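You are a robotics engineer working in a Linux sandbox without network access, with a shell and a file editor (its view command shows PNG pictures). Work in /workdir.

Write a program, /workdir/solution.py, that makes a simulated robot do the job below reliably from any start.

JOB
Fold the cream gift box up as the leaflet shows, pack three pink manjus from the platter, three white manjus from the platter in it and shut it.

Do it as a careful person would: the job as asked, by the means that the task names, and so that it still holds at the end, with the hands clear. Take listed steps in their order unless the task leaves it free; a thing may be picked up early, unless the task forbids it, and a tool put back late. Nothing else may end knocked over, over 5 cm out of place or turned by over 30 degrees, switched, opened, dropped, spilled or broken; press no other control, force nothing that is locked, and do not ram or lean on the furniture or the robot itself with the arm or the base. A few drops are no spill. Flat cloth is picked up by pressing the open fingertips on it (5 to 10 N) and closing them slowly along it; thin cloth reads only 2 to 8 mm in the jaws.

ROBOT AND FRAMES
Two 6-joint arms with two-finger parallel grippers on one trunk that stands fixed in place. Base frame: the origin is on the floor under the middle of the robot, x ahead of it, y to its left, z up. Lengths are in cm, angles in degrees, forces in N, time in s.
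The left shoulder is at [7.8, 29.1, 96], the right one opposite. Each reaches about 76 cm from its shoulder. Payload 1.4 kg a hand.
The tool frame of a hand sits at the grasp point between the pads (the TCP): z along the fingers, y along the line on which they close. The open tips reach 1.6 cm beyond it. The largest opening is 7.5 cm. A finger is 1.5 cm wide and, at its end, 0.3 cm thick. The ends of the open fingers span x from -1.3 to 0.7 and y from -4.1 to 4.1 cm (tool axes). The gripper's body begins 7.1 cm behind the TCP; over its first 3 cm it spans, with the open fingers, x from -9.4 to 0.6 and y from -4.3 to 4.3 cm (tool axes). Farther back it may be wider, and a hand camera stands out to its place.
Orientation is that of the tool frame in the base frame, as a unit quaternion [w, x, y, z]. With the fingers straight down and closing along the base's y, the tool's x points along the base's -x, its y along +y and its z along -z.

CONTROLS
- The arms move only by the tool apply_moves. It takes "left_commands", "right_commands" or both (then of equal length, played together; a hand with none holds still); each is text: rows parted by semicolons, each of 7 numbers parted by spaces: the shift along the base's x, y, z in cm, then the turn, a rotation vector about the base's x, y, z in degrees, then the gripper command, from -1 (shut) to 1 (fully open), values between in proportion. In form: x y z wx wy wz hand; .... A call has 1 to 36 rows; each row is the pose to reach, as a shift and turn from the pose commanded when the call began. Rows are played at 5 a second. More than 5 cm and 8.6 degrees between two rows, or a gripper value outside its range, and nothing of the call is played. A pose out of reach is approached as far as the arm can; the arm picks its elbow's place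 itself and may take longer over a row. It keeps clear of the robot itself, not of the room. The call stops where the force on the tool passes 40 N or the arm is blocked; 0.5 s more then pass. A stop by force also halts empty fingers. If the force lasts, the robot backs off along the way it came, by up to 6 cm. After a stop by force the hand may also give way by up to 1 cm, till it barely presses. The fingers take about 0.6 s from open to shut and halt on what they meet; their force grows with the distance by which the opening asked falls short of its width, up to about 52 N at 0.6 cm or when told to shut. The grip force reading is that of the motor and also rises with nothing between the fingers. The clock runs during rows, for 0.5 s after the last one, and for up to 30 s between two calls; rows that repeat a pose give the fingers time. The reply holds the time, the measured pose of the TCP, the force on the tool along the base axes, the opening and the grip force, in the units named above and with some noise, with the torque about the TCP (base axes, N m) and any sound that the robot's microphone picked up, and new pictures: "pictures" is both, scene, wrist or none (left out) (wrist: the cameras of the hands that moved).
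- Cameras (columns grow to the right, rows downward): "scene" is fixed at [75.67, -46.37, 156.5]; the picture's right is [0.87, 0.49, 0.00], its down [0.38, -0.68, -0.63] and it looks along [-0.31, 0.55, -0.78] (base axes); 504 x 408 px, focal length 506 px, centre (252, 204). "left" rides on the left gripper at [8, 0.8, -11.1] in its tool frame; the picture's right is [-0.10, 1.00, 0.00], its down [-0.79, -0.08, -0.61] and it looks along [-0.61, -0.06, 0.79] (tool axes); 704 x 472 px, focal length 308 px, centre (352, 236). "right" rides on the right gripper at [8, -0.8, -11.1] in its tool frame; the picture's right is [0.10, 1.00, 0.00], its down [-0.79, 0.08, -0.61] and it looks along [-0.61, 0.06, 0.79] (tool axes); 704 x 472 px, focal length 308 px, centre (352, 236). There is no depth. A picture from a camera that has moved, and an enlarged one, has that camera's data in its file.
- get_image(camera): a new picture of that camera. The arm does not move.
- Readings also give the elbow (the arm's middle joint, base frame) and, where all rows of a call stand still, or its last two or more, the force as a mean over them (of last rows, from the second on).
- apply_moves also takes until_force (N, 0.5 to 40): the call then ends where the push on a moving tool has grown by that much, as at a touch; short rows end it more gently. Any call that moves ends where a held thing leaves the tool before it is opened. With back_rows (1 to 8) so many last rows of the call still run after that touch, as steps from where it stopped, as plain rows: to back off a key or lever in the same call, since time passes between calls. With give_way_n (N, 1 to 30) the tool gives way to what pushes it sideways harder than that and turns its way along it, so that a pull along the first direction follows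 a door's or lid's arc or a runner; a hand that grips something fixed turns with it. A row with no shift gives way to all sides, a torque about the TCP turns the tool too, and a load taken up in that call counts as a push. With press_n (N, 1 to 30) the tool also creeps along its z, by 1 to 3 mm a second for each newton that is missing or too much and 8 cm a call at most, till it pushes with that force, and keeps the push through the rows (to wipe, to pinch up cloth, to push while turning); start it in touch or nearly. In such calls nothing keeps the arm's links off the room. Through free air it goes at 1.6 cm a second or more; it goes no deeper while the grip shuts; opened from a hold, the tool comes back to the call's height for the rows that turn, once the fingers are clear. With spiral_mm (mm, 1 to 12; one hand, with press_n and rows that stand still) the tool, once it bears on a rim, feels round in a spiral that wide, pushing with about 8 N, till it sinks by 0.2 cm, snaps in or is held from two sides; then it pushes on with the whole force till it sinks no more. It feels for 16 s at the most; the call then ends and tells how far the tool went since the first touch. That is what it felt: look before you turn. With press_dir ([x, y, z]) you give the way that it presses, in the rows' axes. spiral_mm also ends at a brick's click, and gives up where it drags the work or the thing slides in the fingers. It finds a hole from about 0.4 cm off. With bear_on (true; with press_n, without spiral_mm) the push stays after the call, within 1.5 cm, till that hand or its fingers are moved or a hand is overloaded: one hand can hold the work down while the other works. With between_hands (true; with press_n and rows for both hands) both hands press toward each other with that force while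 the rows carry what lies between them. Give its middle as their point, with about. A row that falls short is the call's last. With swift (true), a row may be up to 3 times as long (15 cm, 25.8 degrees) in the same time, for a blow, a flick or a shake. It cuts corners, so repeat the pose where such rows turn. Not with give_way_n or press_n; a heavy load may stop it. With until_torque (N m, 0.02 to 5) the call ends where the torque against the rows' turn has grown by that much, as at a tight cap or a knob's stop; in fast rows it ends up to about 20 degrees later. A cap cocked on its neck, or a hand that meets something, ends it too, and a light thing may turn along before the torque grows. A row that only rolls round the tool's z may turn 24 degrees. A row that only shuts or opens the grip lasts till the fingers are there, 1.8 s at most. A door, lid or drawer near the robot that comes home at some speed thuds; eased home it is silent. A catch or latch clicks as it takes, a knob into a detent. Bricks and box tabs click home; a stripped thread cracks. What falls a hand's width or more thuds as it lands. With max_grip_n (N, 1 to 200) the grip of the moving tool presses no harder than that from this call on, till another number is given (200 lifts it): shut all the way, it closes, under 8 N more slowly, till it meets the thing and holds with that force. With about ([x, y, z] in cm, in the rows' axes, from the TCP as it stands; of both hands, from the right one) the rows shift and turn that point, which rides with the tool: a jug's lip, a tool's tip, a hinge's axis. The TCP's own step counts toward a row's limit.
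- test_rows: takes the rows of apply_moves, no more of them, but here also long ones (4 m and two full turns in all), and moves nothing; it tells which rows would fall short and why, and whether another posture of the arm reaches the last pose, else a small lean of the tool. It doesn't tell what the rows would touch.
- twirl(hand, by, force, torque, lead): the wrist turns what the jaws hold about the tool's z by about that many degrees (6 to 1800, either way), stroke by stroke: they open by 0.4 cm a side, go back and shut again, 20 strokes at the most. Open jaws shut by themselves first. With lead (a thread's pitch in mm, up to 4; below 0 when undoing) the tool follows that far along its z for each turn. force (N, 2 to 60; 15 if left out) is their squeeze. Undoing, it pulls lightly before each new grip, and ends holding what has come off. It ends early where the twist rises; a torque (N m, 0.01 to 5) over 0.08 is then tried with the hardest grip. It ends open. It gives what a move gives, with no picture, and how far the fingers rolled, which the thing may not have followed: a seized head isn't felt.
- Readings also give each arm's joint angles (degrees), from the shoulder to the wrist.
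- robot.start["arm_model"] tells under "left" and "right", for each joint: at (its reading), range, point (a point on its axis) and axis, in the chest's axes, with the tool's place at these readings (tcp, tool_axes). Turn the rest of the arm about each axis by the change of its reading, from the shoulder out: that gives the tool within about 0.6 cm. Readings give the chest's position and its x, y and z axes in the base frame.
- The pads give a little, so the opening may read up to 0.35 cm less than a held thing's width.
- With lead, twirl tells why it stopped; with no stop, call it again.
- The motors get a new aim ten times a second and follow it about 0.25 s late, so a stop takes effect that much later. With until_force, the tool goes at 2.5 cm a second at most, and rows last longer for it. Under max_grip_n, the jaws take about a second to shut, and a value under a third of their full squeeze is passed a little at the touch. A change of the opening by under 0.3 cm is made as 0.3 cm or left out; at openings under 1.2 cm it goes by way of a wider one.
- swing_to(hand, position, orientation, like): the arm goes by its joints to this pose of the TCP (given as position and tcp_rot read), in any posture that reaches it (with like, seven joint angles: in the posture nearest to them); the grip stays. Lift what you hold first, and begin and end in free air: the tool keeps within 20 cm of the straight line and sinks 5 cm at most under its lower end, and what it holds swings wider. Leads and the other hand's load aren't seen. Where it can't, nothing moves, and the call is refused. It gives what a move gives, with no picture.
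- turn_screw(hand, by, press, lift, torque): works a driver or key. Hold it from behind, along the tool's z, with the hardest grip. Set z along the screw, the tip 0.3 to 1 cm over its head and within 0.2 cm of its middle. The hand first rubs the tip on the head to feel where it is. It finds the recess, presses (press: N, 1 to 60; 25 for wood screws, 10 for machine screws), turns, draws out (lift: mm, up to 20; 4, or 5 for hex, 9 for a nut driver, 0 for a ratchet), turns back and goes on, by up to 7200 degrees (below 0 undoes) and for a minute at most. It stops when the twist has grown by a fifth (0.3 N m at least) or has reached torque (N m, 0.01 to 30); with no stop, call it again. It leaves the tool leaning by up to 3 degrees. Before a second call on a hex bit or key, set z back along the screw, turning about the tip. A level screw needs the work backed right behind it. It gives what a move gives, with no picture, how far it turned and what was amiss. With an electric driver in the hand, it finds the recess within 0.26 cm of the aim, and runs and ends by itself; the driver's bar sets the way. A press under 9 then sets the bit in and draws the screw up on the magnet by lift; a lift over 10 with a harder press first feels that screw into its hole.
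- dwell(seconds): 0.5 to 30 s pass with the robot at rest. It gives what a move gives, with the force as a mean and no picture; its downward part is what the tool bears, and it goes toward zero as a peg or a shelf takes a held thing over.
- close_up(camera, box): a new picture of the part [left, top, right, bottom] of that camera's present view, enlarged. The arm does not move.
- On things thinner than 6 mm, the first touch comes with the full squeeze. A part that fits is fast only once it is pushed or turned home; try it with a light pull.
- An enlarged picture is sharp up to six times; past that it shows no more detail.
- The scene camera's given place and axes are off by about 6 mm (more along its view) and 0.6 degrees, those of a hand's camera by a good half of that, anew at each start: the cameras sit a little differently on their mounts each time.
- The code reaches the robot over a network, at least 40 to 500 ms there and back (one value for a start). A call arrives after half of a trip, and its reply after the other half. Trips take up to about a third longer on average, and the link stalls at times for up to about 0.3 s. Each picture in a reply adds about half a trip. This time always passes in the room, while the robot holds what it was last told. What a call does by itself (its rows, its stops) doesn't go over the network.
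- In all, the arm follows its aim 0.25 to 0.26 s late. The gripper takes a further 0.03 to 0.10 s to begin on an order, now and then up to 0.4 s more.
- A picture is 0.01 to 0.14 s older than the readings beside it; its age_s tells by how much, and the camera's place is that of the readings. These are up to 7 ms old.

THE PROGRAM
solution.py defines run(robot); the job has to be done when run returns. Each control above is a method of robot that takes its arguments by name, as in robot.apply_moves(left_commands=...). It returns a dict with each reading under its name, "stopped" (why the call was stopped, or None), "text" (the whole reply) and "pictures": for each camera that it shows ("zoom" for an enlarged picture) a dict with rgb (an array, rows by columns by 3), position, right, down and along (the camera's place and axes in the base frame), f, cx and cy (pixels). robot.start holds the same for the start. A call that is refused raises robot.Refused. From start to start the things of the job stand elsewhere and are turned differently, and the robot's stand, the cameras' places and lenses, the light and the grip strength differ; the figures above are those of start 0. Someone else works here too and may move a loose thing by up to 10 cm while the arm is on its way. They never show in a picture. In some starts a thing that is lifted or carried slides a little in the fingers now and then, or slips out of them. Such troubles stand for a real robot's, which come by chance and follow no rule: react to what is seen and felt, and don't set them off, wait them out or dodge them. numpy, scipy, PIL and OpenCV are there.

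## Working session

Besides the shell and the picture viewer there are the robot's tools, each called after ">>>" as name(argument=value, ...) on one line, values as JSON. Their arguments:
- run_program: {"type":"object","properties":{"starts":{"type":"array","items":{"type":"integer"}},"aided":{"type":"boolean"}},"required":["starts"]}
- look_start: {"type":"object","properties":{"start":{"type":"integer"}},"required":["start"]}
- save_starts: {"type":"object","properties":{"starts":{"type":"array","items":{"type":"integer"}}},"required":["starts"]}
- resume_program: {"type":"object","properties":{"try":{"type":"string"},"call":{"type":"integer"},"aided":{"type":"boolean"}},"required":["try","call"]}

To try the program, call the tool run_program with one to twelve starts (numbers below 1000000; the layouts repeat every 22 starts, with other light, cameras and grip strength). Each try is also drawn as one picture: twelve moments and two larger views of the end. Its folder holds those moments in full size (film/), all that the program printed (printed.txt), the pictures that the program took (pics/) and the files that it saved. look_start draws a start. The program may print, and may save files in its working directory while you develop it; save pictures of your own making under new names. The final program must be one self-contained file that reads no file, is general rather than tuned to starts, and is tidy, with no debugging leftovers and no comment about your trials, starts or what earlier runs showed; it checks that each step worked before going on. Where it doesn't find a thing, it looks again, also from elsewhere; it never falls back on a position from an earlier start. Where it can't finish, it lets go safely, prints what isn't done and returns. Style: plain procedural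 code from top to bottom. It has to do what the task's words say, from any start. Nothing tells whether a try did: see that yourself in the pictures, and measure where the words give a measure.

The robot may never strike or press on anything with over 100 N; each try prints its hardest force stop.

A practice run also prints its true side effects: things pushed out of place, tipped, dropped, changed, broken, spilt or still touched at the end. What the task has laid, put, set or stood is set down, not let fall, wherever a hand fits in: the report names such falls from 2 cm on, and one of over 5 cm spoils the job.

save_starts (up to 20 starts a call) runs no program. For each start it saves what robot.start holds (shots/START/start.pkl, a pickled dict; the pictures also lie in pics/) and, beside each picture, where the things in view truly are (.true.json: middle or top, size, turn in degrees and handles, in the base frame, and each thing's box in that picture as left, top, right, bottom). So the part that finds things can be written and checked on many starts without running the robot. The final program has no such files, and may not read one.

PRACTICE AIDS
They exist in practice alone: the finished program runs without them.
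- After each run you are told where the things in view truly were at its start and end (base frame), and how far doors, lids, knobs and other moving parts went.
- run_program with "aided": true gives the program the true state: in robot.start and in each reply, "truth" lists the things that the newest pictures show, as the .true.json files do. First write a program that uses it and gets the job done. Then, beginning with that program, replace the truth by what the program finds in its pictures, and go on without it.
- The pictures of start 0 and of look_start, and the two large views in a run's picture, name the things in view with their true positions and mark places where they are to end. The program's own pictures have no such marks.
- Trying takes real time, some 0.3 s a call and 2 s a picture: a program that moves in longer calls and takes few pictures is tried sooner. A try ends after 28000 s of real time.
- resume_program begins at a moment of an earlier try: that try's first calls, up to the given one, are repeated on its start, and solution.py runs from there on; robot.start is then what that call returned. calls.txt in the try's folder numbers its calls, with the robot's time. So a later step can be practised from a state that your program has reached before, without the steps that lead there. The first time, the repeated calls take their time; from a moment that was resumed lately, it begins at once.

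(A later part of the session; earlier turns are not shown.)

```bash
cd /workdir; cat src/3_room.py; cat src/6_pack.py
```

```text
# ---------------------------------------------------------------- the hand as balls (x, [y,] z, radius in tool axes)
FINGER = np.array([(0.45, 1.45, 0.11), (-0.4, 1.45, 0.11), (0.3, 0, 0.25), (-1.7, 0, 0.25), (0.25, -1.3, 0.37),
                   (-1.3, -1.3, 0.37), (-2.8, -1.3, 0.37), (0, -3, 0.7), (-2, -3, 0.7), (-3.9, -3, 0.7),
                   (-0.5, -5.9, 1.2), (-2.5, -5.5, 1.2), (-4.5, -5.1, 1.2), (-6.5, -5.7, 1.1), (-8.5, -6.2, 1.0)])
HAND = np.array([(x, s * r, z, r) for s in (1, -1) for x, z, r in FINGER]
                + [(x, y, -8.2, 1.3) for x in (-0.5, -3, -5.7, -8.3) for y in (-3.2, -1.1, 1.1, 3.2)]
                + [(-4.4, 0, z, 3.0) for z in (-11, -14, -17, -20)] + [(-7.8, 0, -10.3, 1.4)]
                + [(x, y, -8.2, 1.0) for x in (-1.5, -7.3) for y in (-4.7, 4.7)]
                + [(x, 0, -12.3, 0.8) for x in (0, 2, 4, 6)] + [(8.7, 0, -12.2, 1.9)])
ON_FINGER = np.arange(len(HAND) + 10) < 2 * len(FINGER)
ON_PALM = np.r_[HAND[:, 2] == -8.2, [False] * 10]
SLIDE = np.outer(np.sign(HAND[:, 1]) * (1 * ON_FINGER[:-10] - (np.abs(HAND[:, 1]) > 4.5)), [0, 0.5, 0])
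MARGIN = np.r_[np.where(HAND[:, 2] < -10.5, 1.0, 1.8), [1.0] * 10]
RADII = np.r_[HAND[:, 3], 3.8, np.linspace(4, 5, 9)]
BULK = [10, 14, 25, 29, 30, 33, 42, 45, 47, 49, 56, 59, 60, 62, 64, 66]


def balls(h, q, gap, model=true_chain):
    """Centres of the balls that make up the hand and the forearm."""
    T, O, P, _ = model(h, q)
    local = HAND[:, :3] + np.asarray(gap)[..., None, None] * SLIDE
    wrist, z = P[..., 4, :], O[..., 2]
    motor = wrist + 2 * unit(cross(z, cross(wrist - P[..., 5, :], z)))
    forearm = P[..., 3:4, :] + np.linspace(0, 1, 9)[:, None] * (P[..., 2:3, :] - P[..., 3:4, :])
    return np.concatenate([T[..., None, :] + local @ O.swapaxes(-1, -2), motor[..., None, :], forearm], -2)


def box_distance(points, half):
    d = np.maximum(np.abs(points) - half, 0)
    return np.sqrt(dot(d, d))


# ---------------------------------------------------------------- finding room
BAR = np.array([(4, 0, 83.9), (12, 42, 2.4)])
WHY = [0]  #D


def radial(h, p):
    return unit((p - [6, SIDE[h] * 30, 0]) * [1, 1, 0])


def tool(h, p, pitch, side=0, roll=0):
    """Tool axes pitched away from the shoulder, leant sideways and rolled."""
    r = radial(h, p)
    return turn(side * r) @ turn(-pitch * cross(UP, r)) @ frame(-UP, -r) @ turn(np.multiply.outer(roll, UP))


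def rough_posture(h, p, R):
    """Joint angles for fingertip poses by the arm's plain geometry, or None where it is too short."""
    wrist, z = p + R @ [-4.4, 0, -18.3], R[..., 2]
    r = radial(h, wrist)
    across = cross(UP, r)
    link = unit(z - across * dot(z, across)[..., None])
    d = wrist - 7.4 * link - [6, SIDE[h] * 30, 96] - 2 * r
    cosine = (dot(d, d) - 26.4 ** 2 - 25.2 ** 2) / (2 * 26.4 * 25.2)
    if np.abs(cosine).max() > 0.985:
        return None
    bend = np.arccos(cosine)
    shoulder = np.arctan2(dot(d, r), d[..., 2]) - np.arctan2(25.2 * np.sin(bend), 26.4 + 25.2 * cosine)
    pitch = np.arctan2(dot(link, r), link[..., 2]) % (2 * np.pi)
    axis = cross(link, across)
    q = np.stack([-SIDE[h] * np.arctan2(r[..., 1], r[..., 0]), shoulder, bend + 0.24, pitch - shoulder - bend - 0.24,
                  np.arccos(-SIDE[h] * dot(z, across)),
                  -SIDE[h] * np.arctan2(dot(R[..., 1], axis), -dot(R[..., 0], axis))], -1)
    return np.degrees(q) - S['cal'][h][:6]


def posture(h, p, R, spare=5.0):
    """Joint angles for fingertip poses, or None where one of them is out of reach."""
    lo, hi = S['arm'][h]['range']
    q = rough_posture(h, p, R)
    if q is None or np.any(q < lo - 5) or np.any(q > hi + 5):
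        return None
    T, O = true_chain(h, q)[:2]
    q = rough_posture(h, 2 * p - T - O @ TIP, R @ O.swapaxes(-1, -2) @ R)
    return q if q is not None and np.all(q > lo + spare) and np.all(q < hi - spare) else None


@lru_cache(maxsize=512)
def slabs(angles):
    """Axes and middles of the panels in the box frame."""
    poses = panel_poses(dict(angles))
    return np.array([R for R, _ in poses.values()]), np.array([t + R @ MIDDLES[k] for k, (R, t) in poses.items()])


def clearance(h, q, gap, angles=({},), touch=(), push=None):
    """The room that the arm has to the robot, the table and the things on it at each posture; and its balls."""
    true, asked = balls(h, q, gap), balls(h, q if push is None else led(h, q, push), gap, chain)
    free = {False: -RADII, True: 99 * ON_FINGER - RADII}
    room = {'robot': np.minimum(box_distance(asked - BAR[0], BAR[1]) - MARGIN, box_distance(true - BAR[0], BAR[1]) - 0.5) - RADII,
            'post': (box_distance(asked - [6, SIDE[h] * 30, 91], [1.5, 1.5, 5]) - 5.2 - RADII)[:, :-4],
            'table': true[..., 2] - TABLE + free['table' in touch]}
    for name, (centre, axes, half) in S['things'].items():
        room[name] = box_distance((true - centre) @ axes, half) + free[name in touch]
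    if S['manjus']:
        d = true[:, :, None] - np.array([m['at'] for m in S['manjus']])
        beside = np.maximum(np.hypot(d[..., 0], d[..., 1]) - 0.9, 0)
        room['manjus'] = np.hypot(beside, d[..., 2]).min(-1) - 1.4 - RADII
    room = {name: r.min(-1) for name, r in room.items()}
    if 'box' in S:
        o, B = S['box']
        R, t = map(np.array, zip(*[slabs(tuple({**S['angle'], **angle}.items())) for angle in angles]))
        away = box_distance((((true - o) @ B)[:, None] - t[:, :, None]) @ R, HALVES[:, None]) - RADII
        flat = (R[..., 2, 2] > 0.99) & (t[..., 2] < 0.5) & ('table' in touch)
        away += 99 * (flat | [name in touch for name in PANELS])[..., None] * ON_FINGER
        away += 1.2 * ('palm' in touch) * np.isin(list(PANELS), ('fw', 'wt', 'iw', 'rfe', 'lfe'))[:, None] * ON_PALM
        room.update(zip(PANELS, away.min(-1).T))
    WHY[0] = min((r.min(), k) for k, r in room.items())  #D
    return np.min(list(room.values()), 0), np.array([true, asked])


def apart(a, b, some=slice(None)):
    """The room between two arms, for each posture of the second."""
    a, b, r = a[:, :, some], b[:, :, some], RADII[some]
    gaps = [(cdist(b[i].reshape(-1, 3), a[i].reshape(-1, 3)) - np.tile(r, a.shape[1])).min(1) for i in (0, 1)]
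    return (np.minimum(gaps[0] - 0.7, gaps[1] - 2.0).reshape(-1, len(r)) - r).min(1)


def rate(h, path, touch):
    """The least room along a path, and the balls that the arm fills on it."""
    q = posture(h, np.array([w['p'] for w in path]), np.array([w['R'] for w in path]))
    if q is None:
        return -99.0, None
    push = np.array([np.zeros(3) if w['push'] is None else w['push'] for w in path])
    room, filled = clearance(h, q, [w['gap'] for w in path], [w['angle'] for w in path], touch, push)
    return room.min(), filled


def ranked(options, enough=1.5, keep=200):
    """Options (cost, hand, path, what may be touched) that have room, best first by room less cost."""
    found = []
    for cost, h, path, touch in sorted(options, key=lambda o: o[0]):
        room, filled = rate(h, path, touch)
        if room > -0.3:
            cost += 0.5 * min(S['attempt'], 2) * S['dice'].random()
            found.append(dict(cost=cost, hand=h, path=path, room=min(room, enough), balls=filled))
            found[-1]['why'] = WHY[0]  #D
        if len(found) >= keep:
            break
    return sorted(found, key=lambda o: o['cost'] - o['room'])


def choose(options, what):
    found = ranked(options)
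    if not found:
        raise NoRoom('no room to ' + what)
    debug(what, found[0])  #D
    return found[0]


def choose_pair(options, helpers, what, extra=lambda a, b: 0.0):
    """The best working path together with a place for the other hand."""
    best, support = (-99.0,), {}
    for a in ranked(options):
        h = OTHER[a['hand']]
        if h not in support:
            support[h] = ranked(helpers(h), keep=600)
        if a['room'] - a['cost'] <= best[0] or not support[h]:
            continue
        bounds = apart(a['balls'][:, ::-3], np.stack([b['balls'][:, -2] for b in support[h]], 1), BULK)
        for b, bound in zip(support[h], bounds):
            room, cost = min(a['room'], b['room']), a['cost'] + b['cost']
            if bound > -0.3 and min(room, bound) - cost > best[0] and min(room, bound) - cost - extra(a, b) > best[0]:
                room = min(room, apart(a['balls'], b['balls'][:, -3:]).min())
                if room > -0.3:
                    best = max(best, (room - cost - extra(a, b), a, b), key=lambda o: o[0])
    if len(best) == 1:
        raise NoRoom('no room to ' + what)
    debug(what, *best[1:])  #D
    return best[1:]


def joint_rows(h, stops, gap):
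    """Rows that lead through the given joint angles."""
    rows = []
    for a, b in zip(stops, stops[1:]):
        marks = [chain(h, a + f * (b - a)) for f in np.linspace(0, 1, 5)]
        steps = max(max(np.linalg.norm(u[0] - v[0]) / 3.0, np.linalg.norm(rotvec(u[1] @ v[1].T)) / 6.0)
                    for u, v in zip(marks, marks[1:]))
        n = max(1, int(np.ceil(4 * steps)))
        rows += [(a + f * (b - a), gap, np.zeros(3)) for f in np.arange(1, n + 1) / n]
    return rows


def exact(h, p, R):
    q = posture(h, p, R, spare=2.0)
    if q is not None:
        q, short = solve(h, p - R @ TIP, R, q)
        if short < 0.1:
            return q
    return None


def route(h, goal, gap):
    """Rows that lead to the given joint angles with the most room, and by how much they graze something."""
    start, k, dice = S['aim'][h], OTHER[h], S['dice']
    other = clearance(k, S['aim'][k][None], S['grip'][k], push=S['push'][k])[1]
    lo, hi = S['arm'][h]['range']

    def raised(q, height):
        T, R = true_chain(h, q)[:2]
        p = T + R @ TIP
        rise = max(0.0, TABLE + height - p[2])
        found = (exact(h, p + rise * UP - back * rise * radial(h, p), R) for back in (0.0, 0.5, 1.0) if rise)
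        return [q for q in found if q is not None][:1]

    def judged(stops):
        rows = joint_rows(h, [start] + stops + [goal], gap)
        room, filled = clearance(h, np.array([start] + [row[0] for row in rows]), gap)
        room, steps = np.minimum(room, apart(other, filled)), 0.4 * np.arange(len(room))
        lack = np.maximum(np.minimum(2.0, np.minimum(room[0] + steps, room[-1] + steps[::-1])) - room, 0)
        return dict(cost=lack.max() + 0.1 * lack.sum() + 0.01 * len(rows), lack=lack.max(), stops=stops, rows=rows,
                    graze=min(room[0], room[-1], 0) - room.min())

    best = judged([])
    for via, height in product(([], [exact(h, *parked(h))]), (8, 12, 17, 23)):
        if best['lack'] > 0.2:
            best = min(best, judged(raised(start, height) + via + raised(goal, height)), key=lambda o: o['cost'])
    for _ in range(250):
        if best['lack'] > 0.3:
            stops, i = list(best['stops']), dice.integers(len(best['stops']) + 1)
            a, b = ([start] + stops + [goal])[i:i + 2]
            moved = i < len(stops) and dice.random() < 0.6
            q = b if moved else a + dice.random() * (b - a)
            stops[i:i + moved] = [np.clip(q + dice.normal(size=6) * dice.random() * [8, 8, 10, 14, 16, 25], lo + 3, hi - 3)]
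            best = min(best, judged(stops), key=lambda o: o['cost'])
    if best['lack'] > 0.5: print('   travel lack', h, round(best['lack'], 1), round(best['graze'], 1))  #D
    return best['rows'], best['graze']


def travel(h, p, R, gap=None, check=None, graze=0.3):
    """Bring a hand through free air to a fingertip pose, with a check shortly before it is there."""
    goal = exact(h, p, R)
    if goal is None:
        raise Trouble('the %s hand cannot reach %s' % (h, np.round(p, 1)))
    if S['push'][h].any():
        move(**{h: way(push=np.zeros(3))})
    rows, grazes = route(h, goal, S['grip'][h] if gap is None else gap)
    if grazes > graze:
        raise Trouble('no free way for the %s hand' % h)
    if check:
        T, O = true_chain(h, np.array([row[0] for row in rows]))[:2]
        far = max(1, np.sum(np.linalg.norm(T + O @ TIP - p, axis=1) > 3))
        play({h: rows[:far]})
        check()
        rows = rows[far:]
    play({h: rows})


def parked(h, aside=0.0):
    p = np.array([28.0, 48, 88] if h == 'left' else [24.0, -44, 88]) + aside * np.array([-14, 10 * SIDE[h], 3])
    return p, tool(h, p, 15)


def park(*hands, aside=0.0):
    for h in hands:
        if np.linalg.norm(aim(h)[0] - parked(h, aside)[0]) > 1:
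            travel(h, *parked(h, aside), graze=2.0)
        reset_command(h)


def withdraw():
    """Stop pushing, let go of the card and take the hands away, last the one that holds the box down."""
    def press(h):
        if not S['push'][h].any():
            move(**{h: way(push=-10 * UP)})

    def relax(h):
        if h in low or S['push'][h].any():
            move(speed=1.0, **{h: way(*pose(h), push=np.zeros(3))})

    def let_go(h):
        if h in low and 0.15 < S['reply'][h + '_finger_gap'] < wide[h] - 0.4:
            move(hold=4, **{h: way(gap=wide[h])})

    def lift(h):
        p, R = aim(h)
        rise = np.clip(TABLE + 11 - p[2], 2, 8)
        ends = [p + rise * (unit(UP - R[:, 2]) - back * radial(h, p)) for back in (0, 0.3, 0.6)]
        for end in [end for end in ends if h in low and exact(h, end, R) is not None][:1]:
            move(speed=1.0, options=dict(max_grip_n=200), **{h: way(end)})
            low.remove(h)

    holder, S['holder'], S['slack'] = S['holder'], None, 6.0
    low = [h for h in HANDS if pose(h)[0][2] < TABLE + 14]
    wide = {h: min(7.5, S['reply'][h + '_finger_gap'] + (4 if holder else 2)) for h in HANDS}
    first, second = sorted(HANDS, key=lambda h: (h == holder, -pose(h)[0][2]))
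    steps = [(press if holder else relax, second)]
    steps += [(step, h) for h in (first, second) for step in (relax, let_go, let_go, let_go, lift, lift, park)]
    for step, h in steps + [(park, first)]:
        try:
            step(h)
        except Trouble as trouble:
            print('While withdrawing: %s' % trouble)
    S['slack'] = 1.2


# ---------------------------------------------------------------- packing
GRIP_POINT = np.array([-0.25, 0.0, -0.9])
SLOTS = {'pink': [(0, -3.0), (-6.0, -3.0), (6.0, -3.0)], 'white': [(0, 3.2), (-6.0, 3.2), (6.0, 3.2)]}
CARRY_HEIGHT = TABLE + 7.8


def grips(h, centre, gap, touch):
    """Ways to stand over a manju with level jaws, each a path from the carrying height down to it."""
    options = []
    for bearing, pitch in product(range(-90, 91, 15), (-15, 0, 10, 20, 27, 34, 40, 45, 49, 52)):
        ahead = turn(bearing * UP) @ radial(h, centre)
        R = turn(-pitch * cross(UP, ahead)) @ frame(-UP, -ahead)
        p = centre + 0.2 * UP - R @ GRIP_POINT
        path = [way(p + rise * UP, R, gap) for rise in (CARRY_HEIGHT - centre[2], 3, 1.5, 0)]
        options.append((abs(bearing) / 150 + abs(pitch) / 80, h, path, touch))
    return ranked(options, enough=0.8)


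def pitch_of(way_in):
    return np.degrees(np.arcsin(-way_in['path'][0]['R'][2, 0]))


def free_places(colour):
    """Places on the floor of the box for a manju, with the cost of each."""
    inside = [m['at'] for m in S['manjus'] if in_box(m['at'])]
    places = []
    for row in SLOTS:
        for i, (x, y) in enumerate(SLOTS[row]):
            shifts = sorted(product(np.arange(-1, 1.1, 0.5), repeat=2), key=lambda d: np.hypot(*d))
            spots = [W(x + dx, y + dy, 1.7) for dx, dy in shifts if abs(x + dx) < 6.6 and -3.6 < y + dy < 3.8]
            spots = [p for p in spots if all(np.linalg.norm(p - q) > 5.2 for q in inside)]
            if spots:
                places.append((3 * (row != colour) + 0.5 * (i > 0), spots[0]))
    return sorted(places, key=lambda o: o[0])[:3]


def set_down(h, path, above):
    """Lower the manju along a path till it stands, let go of it and rise again."""
    move(speed=1.0, hold=1, **{h: [dict(w, p=w['p'] + above * UP, gap=0.0) for w in path[1:3]]})
    settle(h)
    move(speed=0.5, hold=1, **{h: way(aim(h)[0] - 1.4 * UP)}); show('set', [h])  #S
    held = S['reply'][h + '_finger_gap'] > 3.4
    move(hold=3, **{h: way(gap=path[0]['gap'])})
    move(speed=1.0, options=dict(max_grip_n=200), **{h: [way(aim(h)[0] + 1.5 * UP), path[1], path[0]]})
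    if not held:
        raise Trouble('the manju has slipped out')


def transfer(manju):
    """Take a manju gently, carry it low over the wall and set it down in the box."""
    S['manjus'] = [m for m in S['manjus'] if m is not manju]
    try:
        plans = []
        for h in HANDS:
            picks = grips(h, manju['at'], 5.9 if in_box(manju['at']) else 7.0, ('table', 'platter'))
            for cost, place in free_places(manju['colour']) if picks else ():
                for a, b in product(picks, grips(h, place, 5.7, ('table',))):
                    tilt = abs(pitch_of(a) - pitch_of(b))
                    plans.append((cost + a['cost'] + b['cost'] - 3 * (a['room'] + b['room']) + tilt / 12 + 9 * (tilt > 25),
                                  tilt, a, b, place))
    finally:
        S['manjus'].append(manju)
    if not plans:
        raise Trouble('the manju is out of reach')
    _, tilt, a, b, place = min(plans, key=lambda o: o[0])
    debug('pack', a, b)  #D
    h, down, over = a['hand'], a['path'], b['path']
    travel(h, down[0]['p'], down[0]['R'], down[0]['gap'])
    move(speed=1.5, hold=1, **{h: down[1]})
    shift = (sight_manju(h, manju) - manju['at']) * [1, 1, 0]
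    if np.linalg.norm(shift) > 1.3:
        raise Trouble('the manju has been moved')
    down = [dict(w, p=w['p'] + shift) for w in down]
    move(speed=1.0, hold=1, **{h: down[1:3]})
    settle(h)
    move(speed=0.7, hold=1, **{h: way(aim(h)[0] + down[3]['p'] - down[2]['p'])}); show('down', [h])  #S
    move(hold=8, options=dict(max_grip_n=3.5), **{h: way(gap=0.0)}); show('grip', [h])  #S
    if not 3.4 < S['reply'][h + '_finger_gap'] < 5.2:
        move(speed=1.5, **{h: [way(gap=down[0]['gap']), way(), way(), down[0]]})
        raise Trouble('the manju is not in the jaws')
    low = down[3]['p'][2] - pose(h)[0][2]
    move(speed=1.5, spin=5, **{h: [dict(down[0], gap=0.0), dict(over[0], gap=0.0)]})
    try:
        confirm_box()
    except Trouble:
        move(speed=1.5, spin=5, **{h: dict(down[0], gap=0.0)})
        set_down(h, down, -low)
        raise
    set_down(h, over, 1.6 * np.sin(np.radians(tilt)) - low)
    manju.update(at=place, packed=True)
    try: sight_manju(h, manju)  #D
    except Trouble: pass  #D
    park(h)


def pack(colour):
    def left():
        return sorted((m for m in S['manjus'] if m['colour'] == colour and not m['packed']),
                      key=lambda m: (not in_box(m['at']), (m['at'] @ BEARING)[1]))

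    def step():
        manju = left()[S['attempt'] // 2 % len(left())]
        slots = [W(x, y, 1.7) for row in SLOTS.values() for x, y in row]
        if not manju['seen']:
            park(*HANDS, aside=1.0)
        elif np.linalg.norm(slots - manju['at'], axis=1).min() < 0.9:
            manju['packed'] = True
        else:
            transfer(manju)

    for count in (2, 1, 0):
        persist('pack a %s manju' % colour, lambda: len(left()) <= count, step, (), lambda: bring(20, 32), tries=6)


# ---------------------------------------------------------------- shutting

def tucking(x, R):
    """Waypoints of a fingertip that bends the flap in and goes down with it behind the front wall."""
    flap, path = angle('lf'), []
    for lid, bend in ((64, flap - 30), (64, flap), (64, (flap + 112) / 2), (64, 112), (70, 112), (75, 108)):
        p, P = on_panel('lf', x, 30.0, bw=90, l=lid, lf=bend)
        p = p - 0.25 * P[:, 2]
        path.append(way(p, R, 0.0, 0.07 * max(0, bend - flap) * unit(W(x, 7.65, 5.3) - p)))
    return path + [way(W(x, -10.5, 7.5), R, 0.0, np.zeros(3))]


def tuckers(h):
    """Ways for a hand to pin the front wall while the lid comes over, and then to tuck the flap."""
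    options = []
    for x, pitch, slant, flip in product((0, 1.5, 3), (0.85, 1.1), (-0.3, 0, 0.3), (-1, 1)):
        R = leaning((slant, pitch, -1), (flip, 0, 0))
        seat = finger(R, UP, W(x, -6.7, 5.3), 1.8, -9 * UP)
        path = [way(seat['p'] + V(0, y, z), R, 1.8, np.zeros(3)) for y, z in ((-2.5, 2.5), (-0.1, 0.8))] + [seat]
        path.append(dict(path[1], p=path[1]['p'] + V(0, -1, 0.4)))
        path += [way(W(x, y, z), R, 0.0, np.zeros(3)) for y, z in ((-10.3, 6.3), (-10.8, 10))]
        options.append((abs(x) / 5 + abs(slant) * 2 + 1.1 - pitch, h, path + tucking(x, R), ('fw', 'wt', 'iw', 'rfe', 'lfe')))
    return options


def astride(x, pitch, flip, lid, force):
    """A waypoint with one open finger behind the back wall and the other on the lid."""
    slope = np.radians(90 - lid)
    R = leaning((pitch, -np.tan(slope + np.arcsin(1.5 * np.cos(slope) / 7.6)), -1), (flip, 0, 0))
    return finger(R, V(0, 1, 0), W(x, 7.85, 4.0), 7.4, force * V(0, -np.sin(slope), -np.cos(slope)), bw=90, l=lid)


def lid_swings():
    """Ways for the left hand to swing the lid over and to end astride its crease."""
    back, lid = angle('bw'), min(angle('l'), 47)
    states = [dict(bw=a, l=b) for a, b in np.linspace((back, lid), (90, lid + 8), 2 + int(max(0, 90 - back)) // 10)]
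    states += [dict(bw=90, l=a) for a in np.linspace(lid + 8, 56, 2 + int(48 - lid) // 10)[1:]]
    depths = [0.5, 2.5, 3, 9.8] if lid < 20 else [7, 7, 7, 9.8]
    options = []
    for x, pitch, lean, flip in product((0, 1.5, 3), (0, 0.2, 0.4, 0.6, 0.8), (0.15, 0.3, 0.5), (-1, 1)):
        path = []
        for state in states:
            total = state['bw'] + state['l']
            edge, P = on_panel('l', x, 27.25, **state)
            fingers = pitch * np.interp(total, [60, 150], [1, 0.6]), -np.interp(total, [30, 80, 146], [lean, 0.55, 0.7]), -1
            R = leaning(fingers, (flip, 0, 0))
            p = touching(R, edge, P[:, 2], P[:, 1], np.interp(total, [20, 70, 115, 146], depths))[0]
            path.append(finger(R, V(0, -1, 0), p, np.interp(total, [100, 146], [0, 7.4]), 1.3 * P[:, 2], **state))
        shutting = [astride(x, 0.6 * pitch, flip, l, force) for l, force in ((64, 1.5), (70, 2), (77, 5), (90, 10))]
        behind = dict(shutting[0], p=shutting[0]['p'] + V(0, 1.6, -0.6), push=-1.5 * UP)
        before = dict(path[0], p=path[0]['p'] + V(0, 2.5, 0), push=np.zeros(3))
        path = [dict(before, p=before['p'] + 3 * UP), before] + path + [behind] + shutting
        options.append((abs(x) / 10 + pitch + 2 * (0.5 - lean), 'left', path, ('l', 'lf', 'bw')))
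    return options


def shut_lid():
    def offset(a, b):
        return abs((a['path'][-1]['p'] - b['path'][-1]['p']) @ V(1, 0, 0))

    def backing(w, tuck):
        return dict(w, push=w['push'] - 0.6 * tuck['push'] * [1, 1, 0])

    a, b = choose_pair(lid_swings(), tuckers, 'shut the lid', offset)
    h, path, k, pin = a['hand'], a['path'], b['hand'], b['path']
    travel(k, pin[0]['p'], pin[0]['R'], pin[0]['gap'], confirm_box)
    move(speed=0.7, hold=1, **{k: pin[1:3]}); show('seat', [k])  #S
    travel(h, path[0]['p'], path[0]['R'], path[0]['gap'])
    move(speed=1.0, **{h: path[1:3]})
    for w in path[3:-3]:
        move(speed=0.7, hold=1, **{h: w})
        if miss(h) @ unit(w['push']) > 1.3:
            raise Trouble('the lid sticks')
    show('lid', [h])  #D
    move(speed=0.7, **{k: pin[3:6]})
    place_box((W(0, -miss(h) @ V(0, 1, 0), 0), S['box'][1]))
    tuck = tucking((pin[2]['p'] - W(0, 0, 0)) @ V(1, 0, 0), pin[2]['R'])
    move(speed=0.5, **{k: tuck[:2]})
    move(speed=0.4, hold=1, **{k: tuck[2:4], h: [backing(path[-4], w) for w in tuck[2:4]]}); show('tuck')  #S
    move(speed=0.3, hold=1, **{k: tuck[4:6], h: [backing(w, t) for w, t in zip(path[-3:], tuck[4:6])]}); show('in')  #S
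    move(speed=0.4, hold=1, **{k: way(push=np.zeros(3)), h: path[-2]})
    move(speed=0.7, **{k: tuck[6]})
    S['angle'].update(bw=90, l=80, lf=95)
    park(k)
    box, S['angle'], _ = glance(S['box'], ('l', 'lf'))
    place_box(box)
    inside = (on_panel('lf', 0, 31.35)[0] - W(0, -7.2, 0)) @ V(0, 1, 0) > 0
    if inside:
        move(speed=0.5, hold=1, **{h: path[-1]})
        move(hold=2, **{h: way(push=-14 * UP)}); show('press', [h])  #S
        call('dwell', seconds=8)
        S['angle'].update(l=90, lf=88)
        move(speed=0.5, **{h: [way(push=np.zeros(3)), way(aim(h)[0] + V(0, 0.5, 4))]})
    else:
        move(speed=0.7, **{h: [dict(w, push=np.zeros(3)) for w in path[-3:-10:-1]] + [way(path[-9]['p'] + V(0, 9, 2))]})
        S['angle'].update(bw=50, l=40, lf=70)
    park(h)
    call('dwell', seconds=5)


def is_shut():
    return angle('bw') > 80 and angle('bw') + angle('l') > 173


# ---------------------------------------------------------------- the job

def run(robot):
    steps = [('find the things and calibrate the arms', survey),
             ('fold the tray', fold_tray),
             ('fold the back wall, the wings and the flap', fold_lid),
             ('pack the pink manjus', lambda: pack('pink')),
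             ('pack the white manjus', lambda: pack('white')),
             ('shut the box', lambda: persist('shut the lid', is_shut, shut_lid, ('bw', 'l', 'lf'), lambda: bring(20, 32), 4))]
    begin(robot)
    steps = resumed(robot, steps)  #D
    for i, (_, step) in enumerate(steps):
        try:
            step()
        except Trouble as trouble:
            withdraw()
            print('Stopped: %s. Not done: %s.' % (trouble, '; '.join(what for what, _ in steps[i:])))
            return
    print('The box is folded, packed and shut.')
```

```bash
cd /workdir; cat src/2_box.py; cat dev/x_roll.py; cat dev/hooks.py dev/watch.py; cat lg.sh; ls runs | tail -15
```

```text
# ---------------------------------------------------------------- the box

def mirror(outline):
    return [(-x, y) for x, y in outline][::-1]


WALL = [(10.15, -7.35), (15.2, -7.35), (15.2, 7.35), (10.15, 7.35)]
BACK_EAR = [(10.45, 7.35), (15.0, 7.35), (15.0, 11.25), (14.0, 13.2), (10.45, 13.2)]
FRONT_EAR = [(x, -y) for x, y in BACK_EAR][::-1]
WING = [(9.75, 13.35), (10.55, 13.65), (11.75, 14.55), (13.05, 16.3), (13.95, 18.15), (13.95, 24.75), (9.75, 26.35)]
TAB = [(3.95, -18.22), (3.95, -18.52), (7.2, -18.52), (7.2, -18.22), (9.55, -18.22), (9.85, -13.44)]
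SLOT = [(3.75, -7.15), (7.4, -7.15), (7.4, -6.69), (3.75, -6.69)]
# The flat blank: parent, a point on the crease, its axis and the outline of the base, the right and left sides,
# their back and front ears, the front wall, wall top and inner wall, the back wall, the lid, its wings and its flap.
PANELS = {
    'base': (None, (0, 7.65), (-1, 0), [(-10.15, -7.65), (10.15, -7.65), (10.15, 7.65), (-10.15, 7.65)]),
    'rs': ('base', (10.15, 0), (0, -1), WALL),
    'ls': ('base', (-10.15, 0), (0, 1), mirror(WALL)),
    'rbe': ('rs', (0, 7.33), (1, 0), BACK_EAR),
    'lbe': ('ls', (0, 7.33), (1, 0), mirror(BACK_EAR)),
    'rfe': ('rs', (0, -7.33), (-1, 0), FRONT_EAR),
    'lfe': ('ls', (0, -7.33), (-1, 0), mirror(FRONT_EAR)),
    'fw': ('base', (0, -7.65), (-1, 0), [(-10.25, -12.75), (10.25, -12.75), (10.25, -7.65), (-10.25, -7.65)]),
    'wt': ('fw', (0, -12.75), (-1, 0), [(-9.85, -13.44), (9.85, -13.44), (9.85, -12.75), (-9.85, -12.75)]),
    'iw': ('wt', (0, -13.44), (-1, 0), mirror(TAB) + TAB),
    'bw': ('base', (0, 7.65), (1, 0), [(-10.15, 7.65), (10.15, 7.65), (10.15, 12.78), (-10.15, 12.78)]),
    'l': ('bw', (0, 12.78), (1, 0), [(-9.75, 12.78), (9.75, 12.78), (9.75, 27.1), (-9.75, 27.1)]),
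    'rlw': ('l', (9.75, 0), (0, -1), WING),
    'llw': ('l', (-9.75, 0), (0, 1), mirror(WING)),
    'lf': ('l', (0, 27.1), (1, 0), [(-9.2, 27.1), (9.2, 27.1), (8.05, 31.35), (-8.05, 31.35)]),
}
TITLES = {'rs': 'right side', 'ls': 'left side', 'rbe': 'right back ear', 'lbe': 'left back ear',
          'rfe': 'right front ear', 'lfe': 'left front ear', 'rlw': 'right wing', 'llw': 'left wing', 'lf': 'tuck flap'}
MIDDLES = {name: np.r_[(np.min(v[3], 0) + np.max(v[3], 0)) / 2, 0.15] for name, v in PANELS.items()}
HALVES = np.array([np.r_[np.ptp(v[3], axis=0) / 2, 0.15] for v in PANELS.values()])


def panel_poses(angle):
    """For each panel, the turn and shift that take its flat place to its folded one (box frame)."""
    poses = {}
    for name, (parent, point, axis, _) in PANELS.items():
        R, t = poses.get(parent, (np.eye(3), np.zeros(3)))
        hinge, Rh = np.array([*point, 0.15]), turn(np.array([*axis, 0.0]) * angle.get(name, 0.0))
        poses[name] = R @ Rh, t + R @ (hinge - Rh @ hinge)
    return poses


def strip_at(fw, total):
    """The front wall's angle, with a total bend shared out between the two creases of the wall top."""
    top = np.interp(total, [-20, 0, 130, 180], [-5, 0, 12, 66])
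    return dict(fw=fw, wt=top, iw=total - top)


def on_panel(name, x, y, **changes):
    """A point in the middle of the card and the panel's axes, in the base frame."""
    R, t = panel_poses({**S['angle'], **changes})[name]
    o, B = S['box']
    return o + B @ (R @ [x, y, 0.15] + t), B @ R


def W(x, y, z):
    """A point of the box frame in the base frame."""
    return S['box'][0] + V(x, y, z)


def V(x, y, z):
    """A direction of the box frame in the base frame."""
    return apply(S['box'][1], [x, y, z])


def leaning(z, camera):
    """Tool axes from the directions of the fingers and of the camera's side, in the box frame."""
    return frame(V(*z), V(*camera))


def touching(R, edge, normal, outward, depth):
    """Fingertip place at which the shut fingers, reaching over a panel's edge by depth, touch its face; and the point of touch."""
    tips = np.array([(x, y, 0) for x in (0.6, -0.55) for y in (0.22, -0.22)]) @ R.T
    rays = np.array([(x, y, -1) for x in (0, -0.9) for y in (0.175, -0.175)]) @ R.T
    sunk = -depth - (tips @ outward).min()
    length = np.clip(-(tips @ outward + sunk) / np.maximum(rays @ outward, 1e-3), 0, 4)
    corners = np.r_[tips, tips + length[:, None] * rays]
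    first = corners[np.argmax(corners @ normal)]
    place = edge + sunk * outward - (0.15 + first @ normal) * normal
    return place, place + first

_rf=roll_front
def roll_front():
    try: _rf()
    except Trouble as t:
        print('T',t); withdraw()
    show('end'); look('fw','wt','iw')
    raise Done()
class Done(Exception): pass
_run=run
def run(robot):
    try: _run(robot)
    except Done: pass

# ======== dev helpers
import pickle, os, glob, time
from collections import Counter
np.set_printoptions(precision=2, suppress=True, linewidth=200)
D={'n':0,'T':{},'M':[],'shown':{}}
DRY=globals().get('DRY',False)
_call=call
def note(r):
    t=r.get('truth')
    if t:
        for x in t:
            if 'manju' in x['name']: continue
            k=x['name'].replace('cream gift box','').strip() or 'box'
            if 'now' in x: k=''.join(w[0] for w in k.split())
            D['T'][k]=dict(x,n=D['n'])
        D['M']=[x for x in t if 'manju' in x['name']]
def call(name,**k):
    r=_call(name,**k); D['n']+=1; note(r)
    if name not in ('close_up','get_image'):
        for l in r['text'].split('\n'):
            if l and not l.startswith(('clock','left_','right_','chest','left joints allow','right joints allow','stops so far')): print('   #',D['n'],l[:200])
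    return r
def dump(tag,extra=None):
    if not DRY: pickle.dump(({a:b for a,b in S.items() if a not in('robot','reply')},D,{a:b for a,b in S['reply'].items() if a not in('pictures','truth')},extra),open('%s_%d.pkl'%(tag,D['n']),'wb'))
def resumed(robot,steps):
    if not RESUME or (robot.start['clock']<1 and not DRY): note(robot.start); return steps[:globals().get('LAST',9)]
    for run,n,first in RESUME if isinstance(RESUME,list) else [RESUME]:
        a,b,r,_=pickle.load(open(glob.glob('/workdir/runs/%s/'%run)[0]+'state_%d.pkl'%n,'rb'))
        if np.abs(np.subtract(r['right_joint angles'],robot.start['right_joint angles'])).max()<0.5 and abs(r['clock']-robot.start['clock'])<8: break
    S.update(a); D.update(b); D['shown']={}
    if DRY: S['reply']=r
    return first if isinstance(first,list) else steps[first:]
def tbox():
    b=D['T']['box']; return np.array([b['centre'][0],b['centre'][1],72.0]),turn([0,0,b['yaw']])
def angles():
    return ' '.join(f"{k}={v['now']:.0f}" for k,v in D['T'].items() if 'now' in v and v['n']==D['n'] and abs(v['now']-D['shown'].get(k,0))>0.9 and not D['shown'].update({k:v['now']}))
def show(tag='',hands=HANDS):
    if DRY: return
    r=S['reply']; o,B=S['box']; s=f"[{D['n']}] {tag}"
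    for h in hands:
        p,R=pose(h); a,Ra=aim(h)
        s+=f" {h[0].upper()} {(B.T@(p-o)).round(1)} e{(B.T@(p-a)).round(1)} F{(B.T@r[h+'_contact_force']).round(0)} g{r[h+'_finger_gap']:.1f}"
    b=D['T'].get('box')
    print(re.sub(' +',' ',s).replace('[ ','['),angles(),(f"box{(B.T@(np.array(b['centre'])-o)).round(1)[:2]}{b['yaw']-rotvec(B)[2]:.0f}" if b and b['n']==D['n'] else ''))
def debug(what,*os):
    o,B=S['box']
    print(re.sub(' +',' ',' > '+what+' '+' '.join(f"{a['hand'][0]} c{a['cost']:.1f} {a['why'][1]}{a['why'][0]:.1f} p{(B.T@(a['path'][0]['p']-o)).round(0)} z{(B.T@a['path'][0]['R'][:,2]).round(1)[:2]}" for a in os)).replace('[ ','['),'ap%.1f'%apart(os[0]['balls'],os[1]['balls'][:,-3:]).min() if len(os)>1 and what!='pack' else '')
_ranked=ranked
def ranked(options, enough=1.5, keep=200):
    out=_ranked(options, enough, keep)
    if not out and DRY and globals().get('WHYALL'):
        c=Counter(); best={}
        for cost,h,path,touch in options[:600]:
            WHY[0]=(0,'reach'); r,_=rate(h,path,touch); k=h[0]+':'+WHY[0][1]; c[k]+=1; best[k]=max(best.get(k,-99),r)
        print('   why',len(out),'of',len(options),*[f'{k} n{n} {best[k]:.1f};' for k,n in c.most_common(6)])
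    return out
import builtins
def print(*a,**k):
    if DRY or str(a[0]).startswith(('Stopped','The box is')): builtins.print(*a,**k)
    if not DRY:
        with open('log.txt','a') as f: builtins.print(*a,**k,file=f)

# ======== logs against the truth, and checkpoints
T0=time.time()
def small(view): return {k:v for k,v in view.items() if k not in('tone','picture')}
def seen(kind,view,creases,res,guess):
    box,a,q=res; n=D['n']; b=D['T'].get('box'); o=box[0]@BEARING; s=''
    if b and b['n']==n:
        e=np.array(b['centre'])-box[0]; D.setdefault('e0',e); s=f"e{(e-D['e0'])[:2].round(1)} {b['yaw']-rotvec(box[1])[2]:.0f}"
    tr={k:v['now'] for k,v in D['T'].items() if 'now' in v and v['n']==n}
    if kind=='look' or q<0.65:
        print(re.sub(' +',' ',f" = [{n}] {kind} u{o[0]:.1f} v{o[1]:.1f} {rotvec(box[1])[2]:.0f} q{q:.2f} {s}"),*[f"{k}{a.get(k,0):.0f}"+(f"/{tr[k]:.0f}" if k in tr and abs(tr[k]-a.get(k,0))>2.5 else '') for k in PANELS if k in creases or abs(a.get(k,0)-S['angle'].get(k,0))>2.5 or abs(tr.get(k,a.get(k,0))-a.get(k,0))>4])
    pickle.dump(dict(kind=kind,view=small(view),creases=creases,prior=dict(S['angle']),guess=guess,res=res,truth=tr,tbox=b if b and b['n']==n else None),open('v_%d.pkl'%n,'wb'))
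def seen_food(view,found,h=None):
    e0=D.get('e0',np.zeros(3))*[1,1,0]; M=D['M']
    err=[min([np.linalg.norm(x['centre']-e0-m['at']) for x in M if m['colour'] in x['name']]+[9]) for m in found]
    if h or len(found)<sum(not m['packed'] for m in S['manjus']) or max(err+[0])>0.8 or not S['manjus']: print('   food',D['n'],h or '',np.round(err,1),np.round([m['score'] for m in found]))
    if h or S['angle'].get('bw',0)>10 or not S['manjus']: pickle.dump(dict(view=small(view),M=M,e0=e0,h=h,S={k:S[k] for k in('box','things','manjus','angle')}),open('f_%d.pkl'%D['n'],'wb'))
def checkpoint(): dump('state'); print('   @',D['n'],'cpu %d wall %d'%(time.process_time(),time.time()-T0))
if DRY:
    def look(*c): S['angle']={k:np.float64(v+S['dice'].normal()) for k,v in S['angle'].items()}
    def confirm_box(): pass
    def glance(box,c): return box,S['angle'],1
    def sight_manju(h,m): return m['at']
    def survey():
        S['box']=tbox(); S['manjus']=[dict(colour=x['name'].split()[0],at=np.array(x['centre']),seen=True,packed=False) for x in D['M']]
        c=np.mean([m['at'] for m in S['manjus']],0); S['things']['platter']=(np.array([c[0],c[1],72.4]),BEARING,PLATTER)
        pic=S['robot'].start['pictures']['scene']; globals()['scene_view']=lambda: view_of(pic,*given(pic)); find_bounds()
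        print('front',S['front'],'true',(c@BEARING)[1]-24,'back',S['back'])
        park(*HANDS)
        for h in HANDS:
            n=0
            for st in STANCES:
                for w in over_blank(h,*st) if n<5 else (): travel(h,w['p'],w['R'],7.5); n+=1
            print('views',h,n); park(h)
#!/bin/bash
# lg.sh RUNPREFIX [grep -v pattern]
for r in /workdir/runs/$1*; do echo "== $(basename $r) $(tail -1 $r/calls.txt | cut -c1-20)"; grep -v "${2:-^ >\|   @}" $r/log.txt | cut -c1-${W:-170}; done
074_start20
074_start4
074_start6
074_start7
075_start0
075_start1
075_start16
075_start2
075_start20
075_start4
075_start6
075_start7
076_start2
077_start2
078_start2
```

```bash
cd /workdir; for r in 078_start2 077_start2; do echo == $r; grep -v '   @\|food' runs/$r/log.txt | cut -c1-220; done; echo; grep -n 'pinch\|tipped\|down\|dwell\|click\|close\|roll' runs/075_start0/log.txt | tail -40 | head -30| cut -c1-200
```

```text
== 078_start2
 > roll the front r c0.0 wt1.6 p[-4. -16. 8.] z[0. 0.2] l c1.4 rbe1.6 p[-0. 5. 0.] z[0.2 -0.4] ap3.4
[221] raised R [-3.8 -9.4 7.7] e[-0. -0.2 -0.5] F[-0. -4. -0.] g4.7 lfe=88 wt=6 iw=69 fw=64 ls=83 lbe=91 rbe=91 box[0.6 0.5]-0
[226] roll 168 R [-3.8 -8. 5.8] e[-0. -0.3 -0.4] F[-1. -0. 1.] g5.7 wt=9 iw=89 fw=72 box[0.6 0.5]-0
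[227] roll 187 R [-3.8 -7.3 5.4] e[-0. -0.1 0.3] F[-1. -3. 3.] g5.8 fw=79 box[0.6 0.5]-0
[232] roll 205 R [-3.8 -6.1 4.3] e[-0. 0.3 0.2] F[-1. -1. 5.] g4.3 iw=100 fw=86 box[0.6 0.5]-0
[233] roll 220 R [-3.8 -6.5 3.4] e[-0. -0.3 0. ] F[-2. -2. 4.] g3.5 lfe=90 iw=118 fw=89 ls=84 box[0.6 0.5]-0
[234] close R [-3.9 -6.5 3. ] e[-0.1 -0.1 0.1] F[-1. -1. 12.] g2.7 wt=15 iw=123 box[0.6 0.5]-0
[235] close R [-3.9 -6.7 2.7] e[-0.1 -0.1 0. ] F[-3. -1. 16.] g2.4 wt=18 iw=126 fw=90 ls=86 box[0.6 0.5]-0
[236] pinch R [-3.8 -7.2 2.7] e[-0. 0. 0.4] F[-1. 3. 5.] g0.8 wt=55 iw=124 ls=87 box[0.6 0.5]-0
[237] tipped R [-3.9 -7.2 2.9] e[-0.1 0.1 0.6] F[-2. -3. 2.] g0.9 wt=58 iw=120 box[0.6 0.5]-0
   # 238 stopped in row 8 (right hand): the arm was blocked; the commanded pose is now the measured one
[239] relaxed R [-3.9 -7.2 3. ] e[-0.1 0.1 0.7] F[1. 3. 4.] g0.9 wt=61 iw=119 box[0.7 0.6]1
[240] seat R [-3.5 -7.3 2. ] e[0.3 -0. -0.3] F[0. 2. 8.] g0.9  box[0.7 0.6]1
[241] pinch R [-3.5 -7.2 2.1] e[0.3 0. -0.2] F[2. 1. 4.] g0.8  box[0.7 0.6]1
[242] tipped R [-3.7 -7.3 2.2] e[0.1 -0. -0.1] F[-4. -2. 5.] g0.9  box[0.7 0.6]1
   # 243 heard: click, click
   # 243 stopped in row 10 (right hand): the arm was blocked; the commanded pose is now the measured one
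   off right [0.76 0.4  0.7 ]
   reset right [0.47 0.34 0.18]
   off left [-0.31 -0.5   0.52]
   reset left [-0.02 -0.34 -0.15]
[253] end L [-35.8 15.1 16.1] e[-0.2 0.3 0.2] F[1. 0. -1.] g0.0 R [26.3 -53.8 15.9] e[-0.1 -0.5 -0.1] F[0. 0. -0.] g4.9 wt=83 ls=89 box[0.7 0.7]1
 = [254] look u21.6 v39.1 -44 q0.85 e[0. 0.] -0 fw91 wt37/83 iw116
== 077_start2
 > roll the front r c0.0 wt1.6 p[-4. -16. 8.] z[0. 0.2] l c1.4 rbe1.6 p[-0. 5. 0.] z[0.2 -0.4] ap3.4
[221] raised R [-3.9 -9.3 7.7] e[-0.1 -0.2 -0.4] F[-0. -5. 1.] g4.7 lfe=88 wt=6 iw=69 fw=64 ls=83 lbe=91 rbe=91 box[0.6 0.5]-0
[226] roll 168 R [-3.8 -8. 5.8] e[-0. -0.2 -0.4] F[-1. -1. 1.] g5.7 wt=9 iw=90 fw=72 box[0.6 0.5]-0
[228] roll 187 R [-3.8 -7. 5.3] e[-0. 0.1 0.2] F[-1. -2. 2.] g5.7 iw=92 fw=78 box[0.6 0.5]-0
[233] roll 205 R [-3.8 -6.1 4.1] e[0. 0.3 -0. ] F[-2. 1. 4.] g4.3 iw=104 fw=86 box[0.6 0.5]-0
[234] roll 220 R [-3.8 -6.4 3.6] e[-0. -0.1 0.2] F[-0. -1. 5.] g3.4 lfe=89 iw=116 fw=89 ls=84 box[0.6 0.5]-0
[235] close R [-3.8 -6.4 3. ] e[0. -0.1 0.1] F[-2. -2. 13.] g2.8 wt=13 iw=123 fw=90 box[0.6 0.5]-0
[236] close R [-3.9 -6.6 2.8] e[-0.1 -0. 0.2] F[-0. 0. 14.] g2.5 wt=18 iw=124 ls=85 box[0.6 0.5]-0
[237] pinch R [-3.8 -7.2 2.7] e[-0. 0. 0.4] F[-1. 3. 5.] g0.8 wt=54 ls=87 box[0.6 0.5]-0
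[238] tipped R [-3.8 -7.2 2.9] e[-0. 0.1 0.6] F[-2. -4. 3.] g1.0 wt=56 iw=121 box[0.6 0.5]-0
[239] down L [-0.1 5.6 -0.2] e[-0.1 0.1 -0.5] F[1. 2. 18.] g0.0 R [-4. -7.5 2.4] e[-0.1 2.4 4. ] F[-0. -1. 26.] g1.0 iw=119 box[0.6 0.5]-0
[240] dwell L [-0.1 5.6 -0.2] e[-0.1 0.1 -0.5] F[1. 1. 18.] g0.0 R [-4. -7.5 2.4] e[-0.1 2.4 4. ] F[-0. 0. 26.] g1.0 wt=57 box[0.6 0.5]-0
[241] relaxed R [-3.9 -7.2 2.8] e[-0.1 0. 0.5] F[-1. -1. 9.] g1.1 iw=118 box[0.6 0.5]-0
[242] seat R [-3.6 -7.3 0.9] e[0.2 -0.1 -1.4] F[2. 1. 8.] g1.1 wt=58 iw=120 box[0.6 0.5]-0
   # 243 stopped in row 5 (right hand): the arm was blocked; the commanded pose is now the measured one
T the move ended early: stopped in row 5 (right hand): the arm was blocked; the commanded pose is now the measured one
   off right [ 0.06  0.2  -0.01]
   reset right [ 0.07  0.17 -0.08]
   off left [-0.37 -0.69  0.93]
   reset left [ 0.21 -0.15  0.07]
[253] end L [-35.8 14.8 15.9] e[-0.3 -0. -0.1] F[0. 1. -1.] g0.0 R [26.5 -53.5 16.1] e[0.1 -0.2 0.1] F[0. 0. 0.] g4.8 lfe=88 ls=83 box[ 0.7 -0.4]2
 = [254] look u21.6 v38.1 -43 q0.81 e[ 0. -0.] -0 fw55 wt9 iw89

21:[96] pinch L [-10.3 10.7 2.7] e[0.2 -0.3 -0.2] F[1. -1. 2.] g0.2 ls=84 rfe=-6 lbe=-0 box[ 0.9 -0. ]-1
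27:[113] pinch L [10.4 12.6 2.6] e[0. 0. -0.3] F[0. -1. 1.] g0.2 bw=-0 box[ 0.9 -0. ]-1
33:[130] pinch L [6.3 9.6 3.2] e[0. -0.1 -0.1] F[0. 0. -1.] g0.2 rs=86 rbe=61 box[ 1. -0.]-1
39:[148] pinch R [10.5 -12.9 2.5] e[0.1 -0.3 -0.4] F[1. -1. 1.] g0.2 rfe=0 lbe=91 bw=-0 rbe=91 box[ 1.  -0.1]-1
45:[165] pinch R [6.6 -8.6 2.8] e[-0.4 0.6 -0.4] F[-0. 1. -0.] g0.2 rfe=74 rs=81 box[ 0.9 -0.1]-1
55:[191] pinch L [-10.3 -11.7 2.7] e[0.2 -0.4 -0.2] F[-1. 1. 1.] g0.2 lfe=-0 rs=85 box[ 0.9 -0.1]-0
66:[223] pinch R [-0.4 -9.4 7.6] e[-0.4 -0.4 0. ] F[0. -0. 0.] g0.2 fw=70 wt=10 iw=10 box[ 1.  -0.1]-0
70: > roll the front r c0.0 wt1.6 p[-4. -16. 8.] z[0. 0.2] l c1.4 rbe1.6 p[0. 6. 0.] z[0.2 -0.4] ap2.5
72:[243] roll 168 R [-3.9 -7.3 6.1] e[-0.1 0. -0.2] F[-1. -0. 1.] g4.8 fw=70 wt=8 iw=90 box[ 1. -0.]-0
73:[248] roll 187 R [-3.8 -6.1 5.4] e[-0. 0.5 0.2] F[-1. -1. 7.] g4.8 fw=81 box[ 1. -0.]-0
74:[253] roll 205 R [-3.7 -6.1 3.9] e[0.1 0.1 -0.2] F[-1. 2. 1.] g4.0 fw=88 iw=109 box[ 1. -0.]-0
75:[256] roll 220 R [-3.7 -6.3 3.4] e[0.1 -0.2 -0.1] F[-1. -2. 4.] g3.2 fw=90 ls=84 iw=121 box[ 1. -0.]-0
76:[258] roll 234 R [-3.7 -6.3 3.2] e[0.1 -0. 0.4] F[0. -3. 7.] g2.9 wt=11 iw=123 box[ 1. -0.]-0
79:[260] pinch R [-3.8 -6.9 3.3] e[-0. 0.4 1. ] F[1. 2. 8.] g1.0 wt=47 ls=87 iw=125 box[1.  0.2]-0
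80:[261] tipped R [-4.1 -6.9 3.5] e[-0.3 0.3 1.2] F[-1. -2. 3.] g1.0 wt=52 iw=122 box[1.  0.2]-0
81:[262] down R [-3.9 -7.1 3.2] e[0. 3.3 5.7] F[1. 0. 19.] g1.0 wt=54 box[1.  0.2]-0
82:[263] down R [-3.9 -7.3 2.9] e[0.1 4.8 7.7] F[0. -1. 25.] g0.9 wt=57 iw=120 box[1.  0.2]-0
83:[264] down R [-4.1 -7.6 2.4] e[0. 6.1 8.9] F[1. 1. 30.] g0.9 wt=65 iw=114 box[1.  0.2]-0
84:   # 265 heard: click, click
119:[364] down R [24. -1.8 1.4] e[-0.2 0.1 -0. ] F[-1. 1. 1.] g7.0 rbe=90 box[ 0.9 -0.1]-1
127:[381] down L [23.9 5.9 1.4] e[-0.3 -0.1 -0.1] F[-1. -0. 1.] g7.0 bw=25 box[ 0.9 -0.1]0
135:[398] down R [23.6 13.4 1.2] e[-0.2 -0.4 -0.4] F[-2. -4. 0.] g7.0 llw=95 box[ 0.9 -0.1]0
148:[426] down R [32.3 -1.6 1.5] e[-0.1 -0.2 -0.1] F[0. 0. 1.] g7.0  box[ 0.9 -0.1]0
161:[454] down R [32.2 6.3 1.7] e[-0.2 -0.1 -0. ] F[-0. -1. 2.] g7.0  box[ 0.9 -0.1]-0
169:[472] down R [31.9 14.5 2.4] e[-0.1 0.5 0.7] F[1. 2. 0.] g7.0  box[ 0.9 -0.1]0
```

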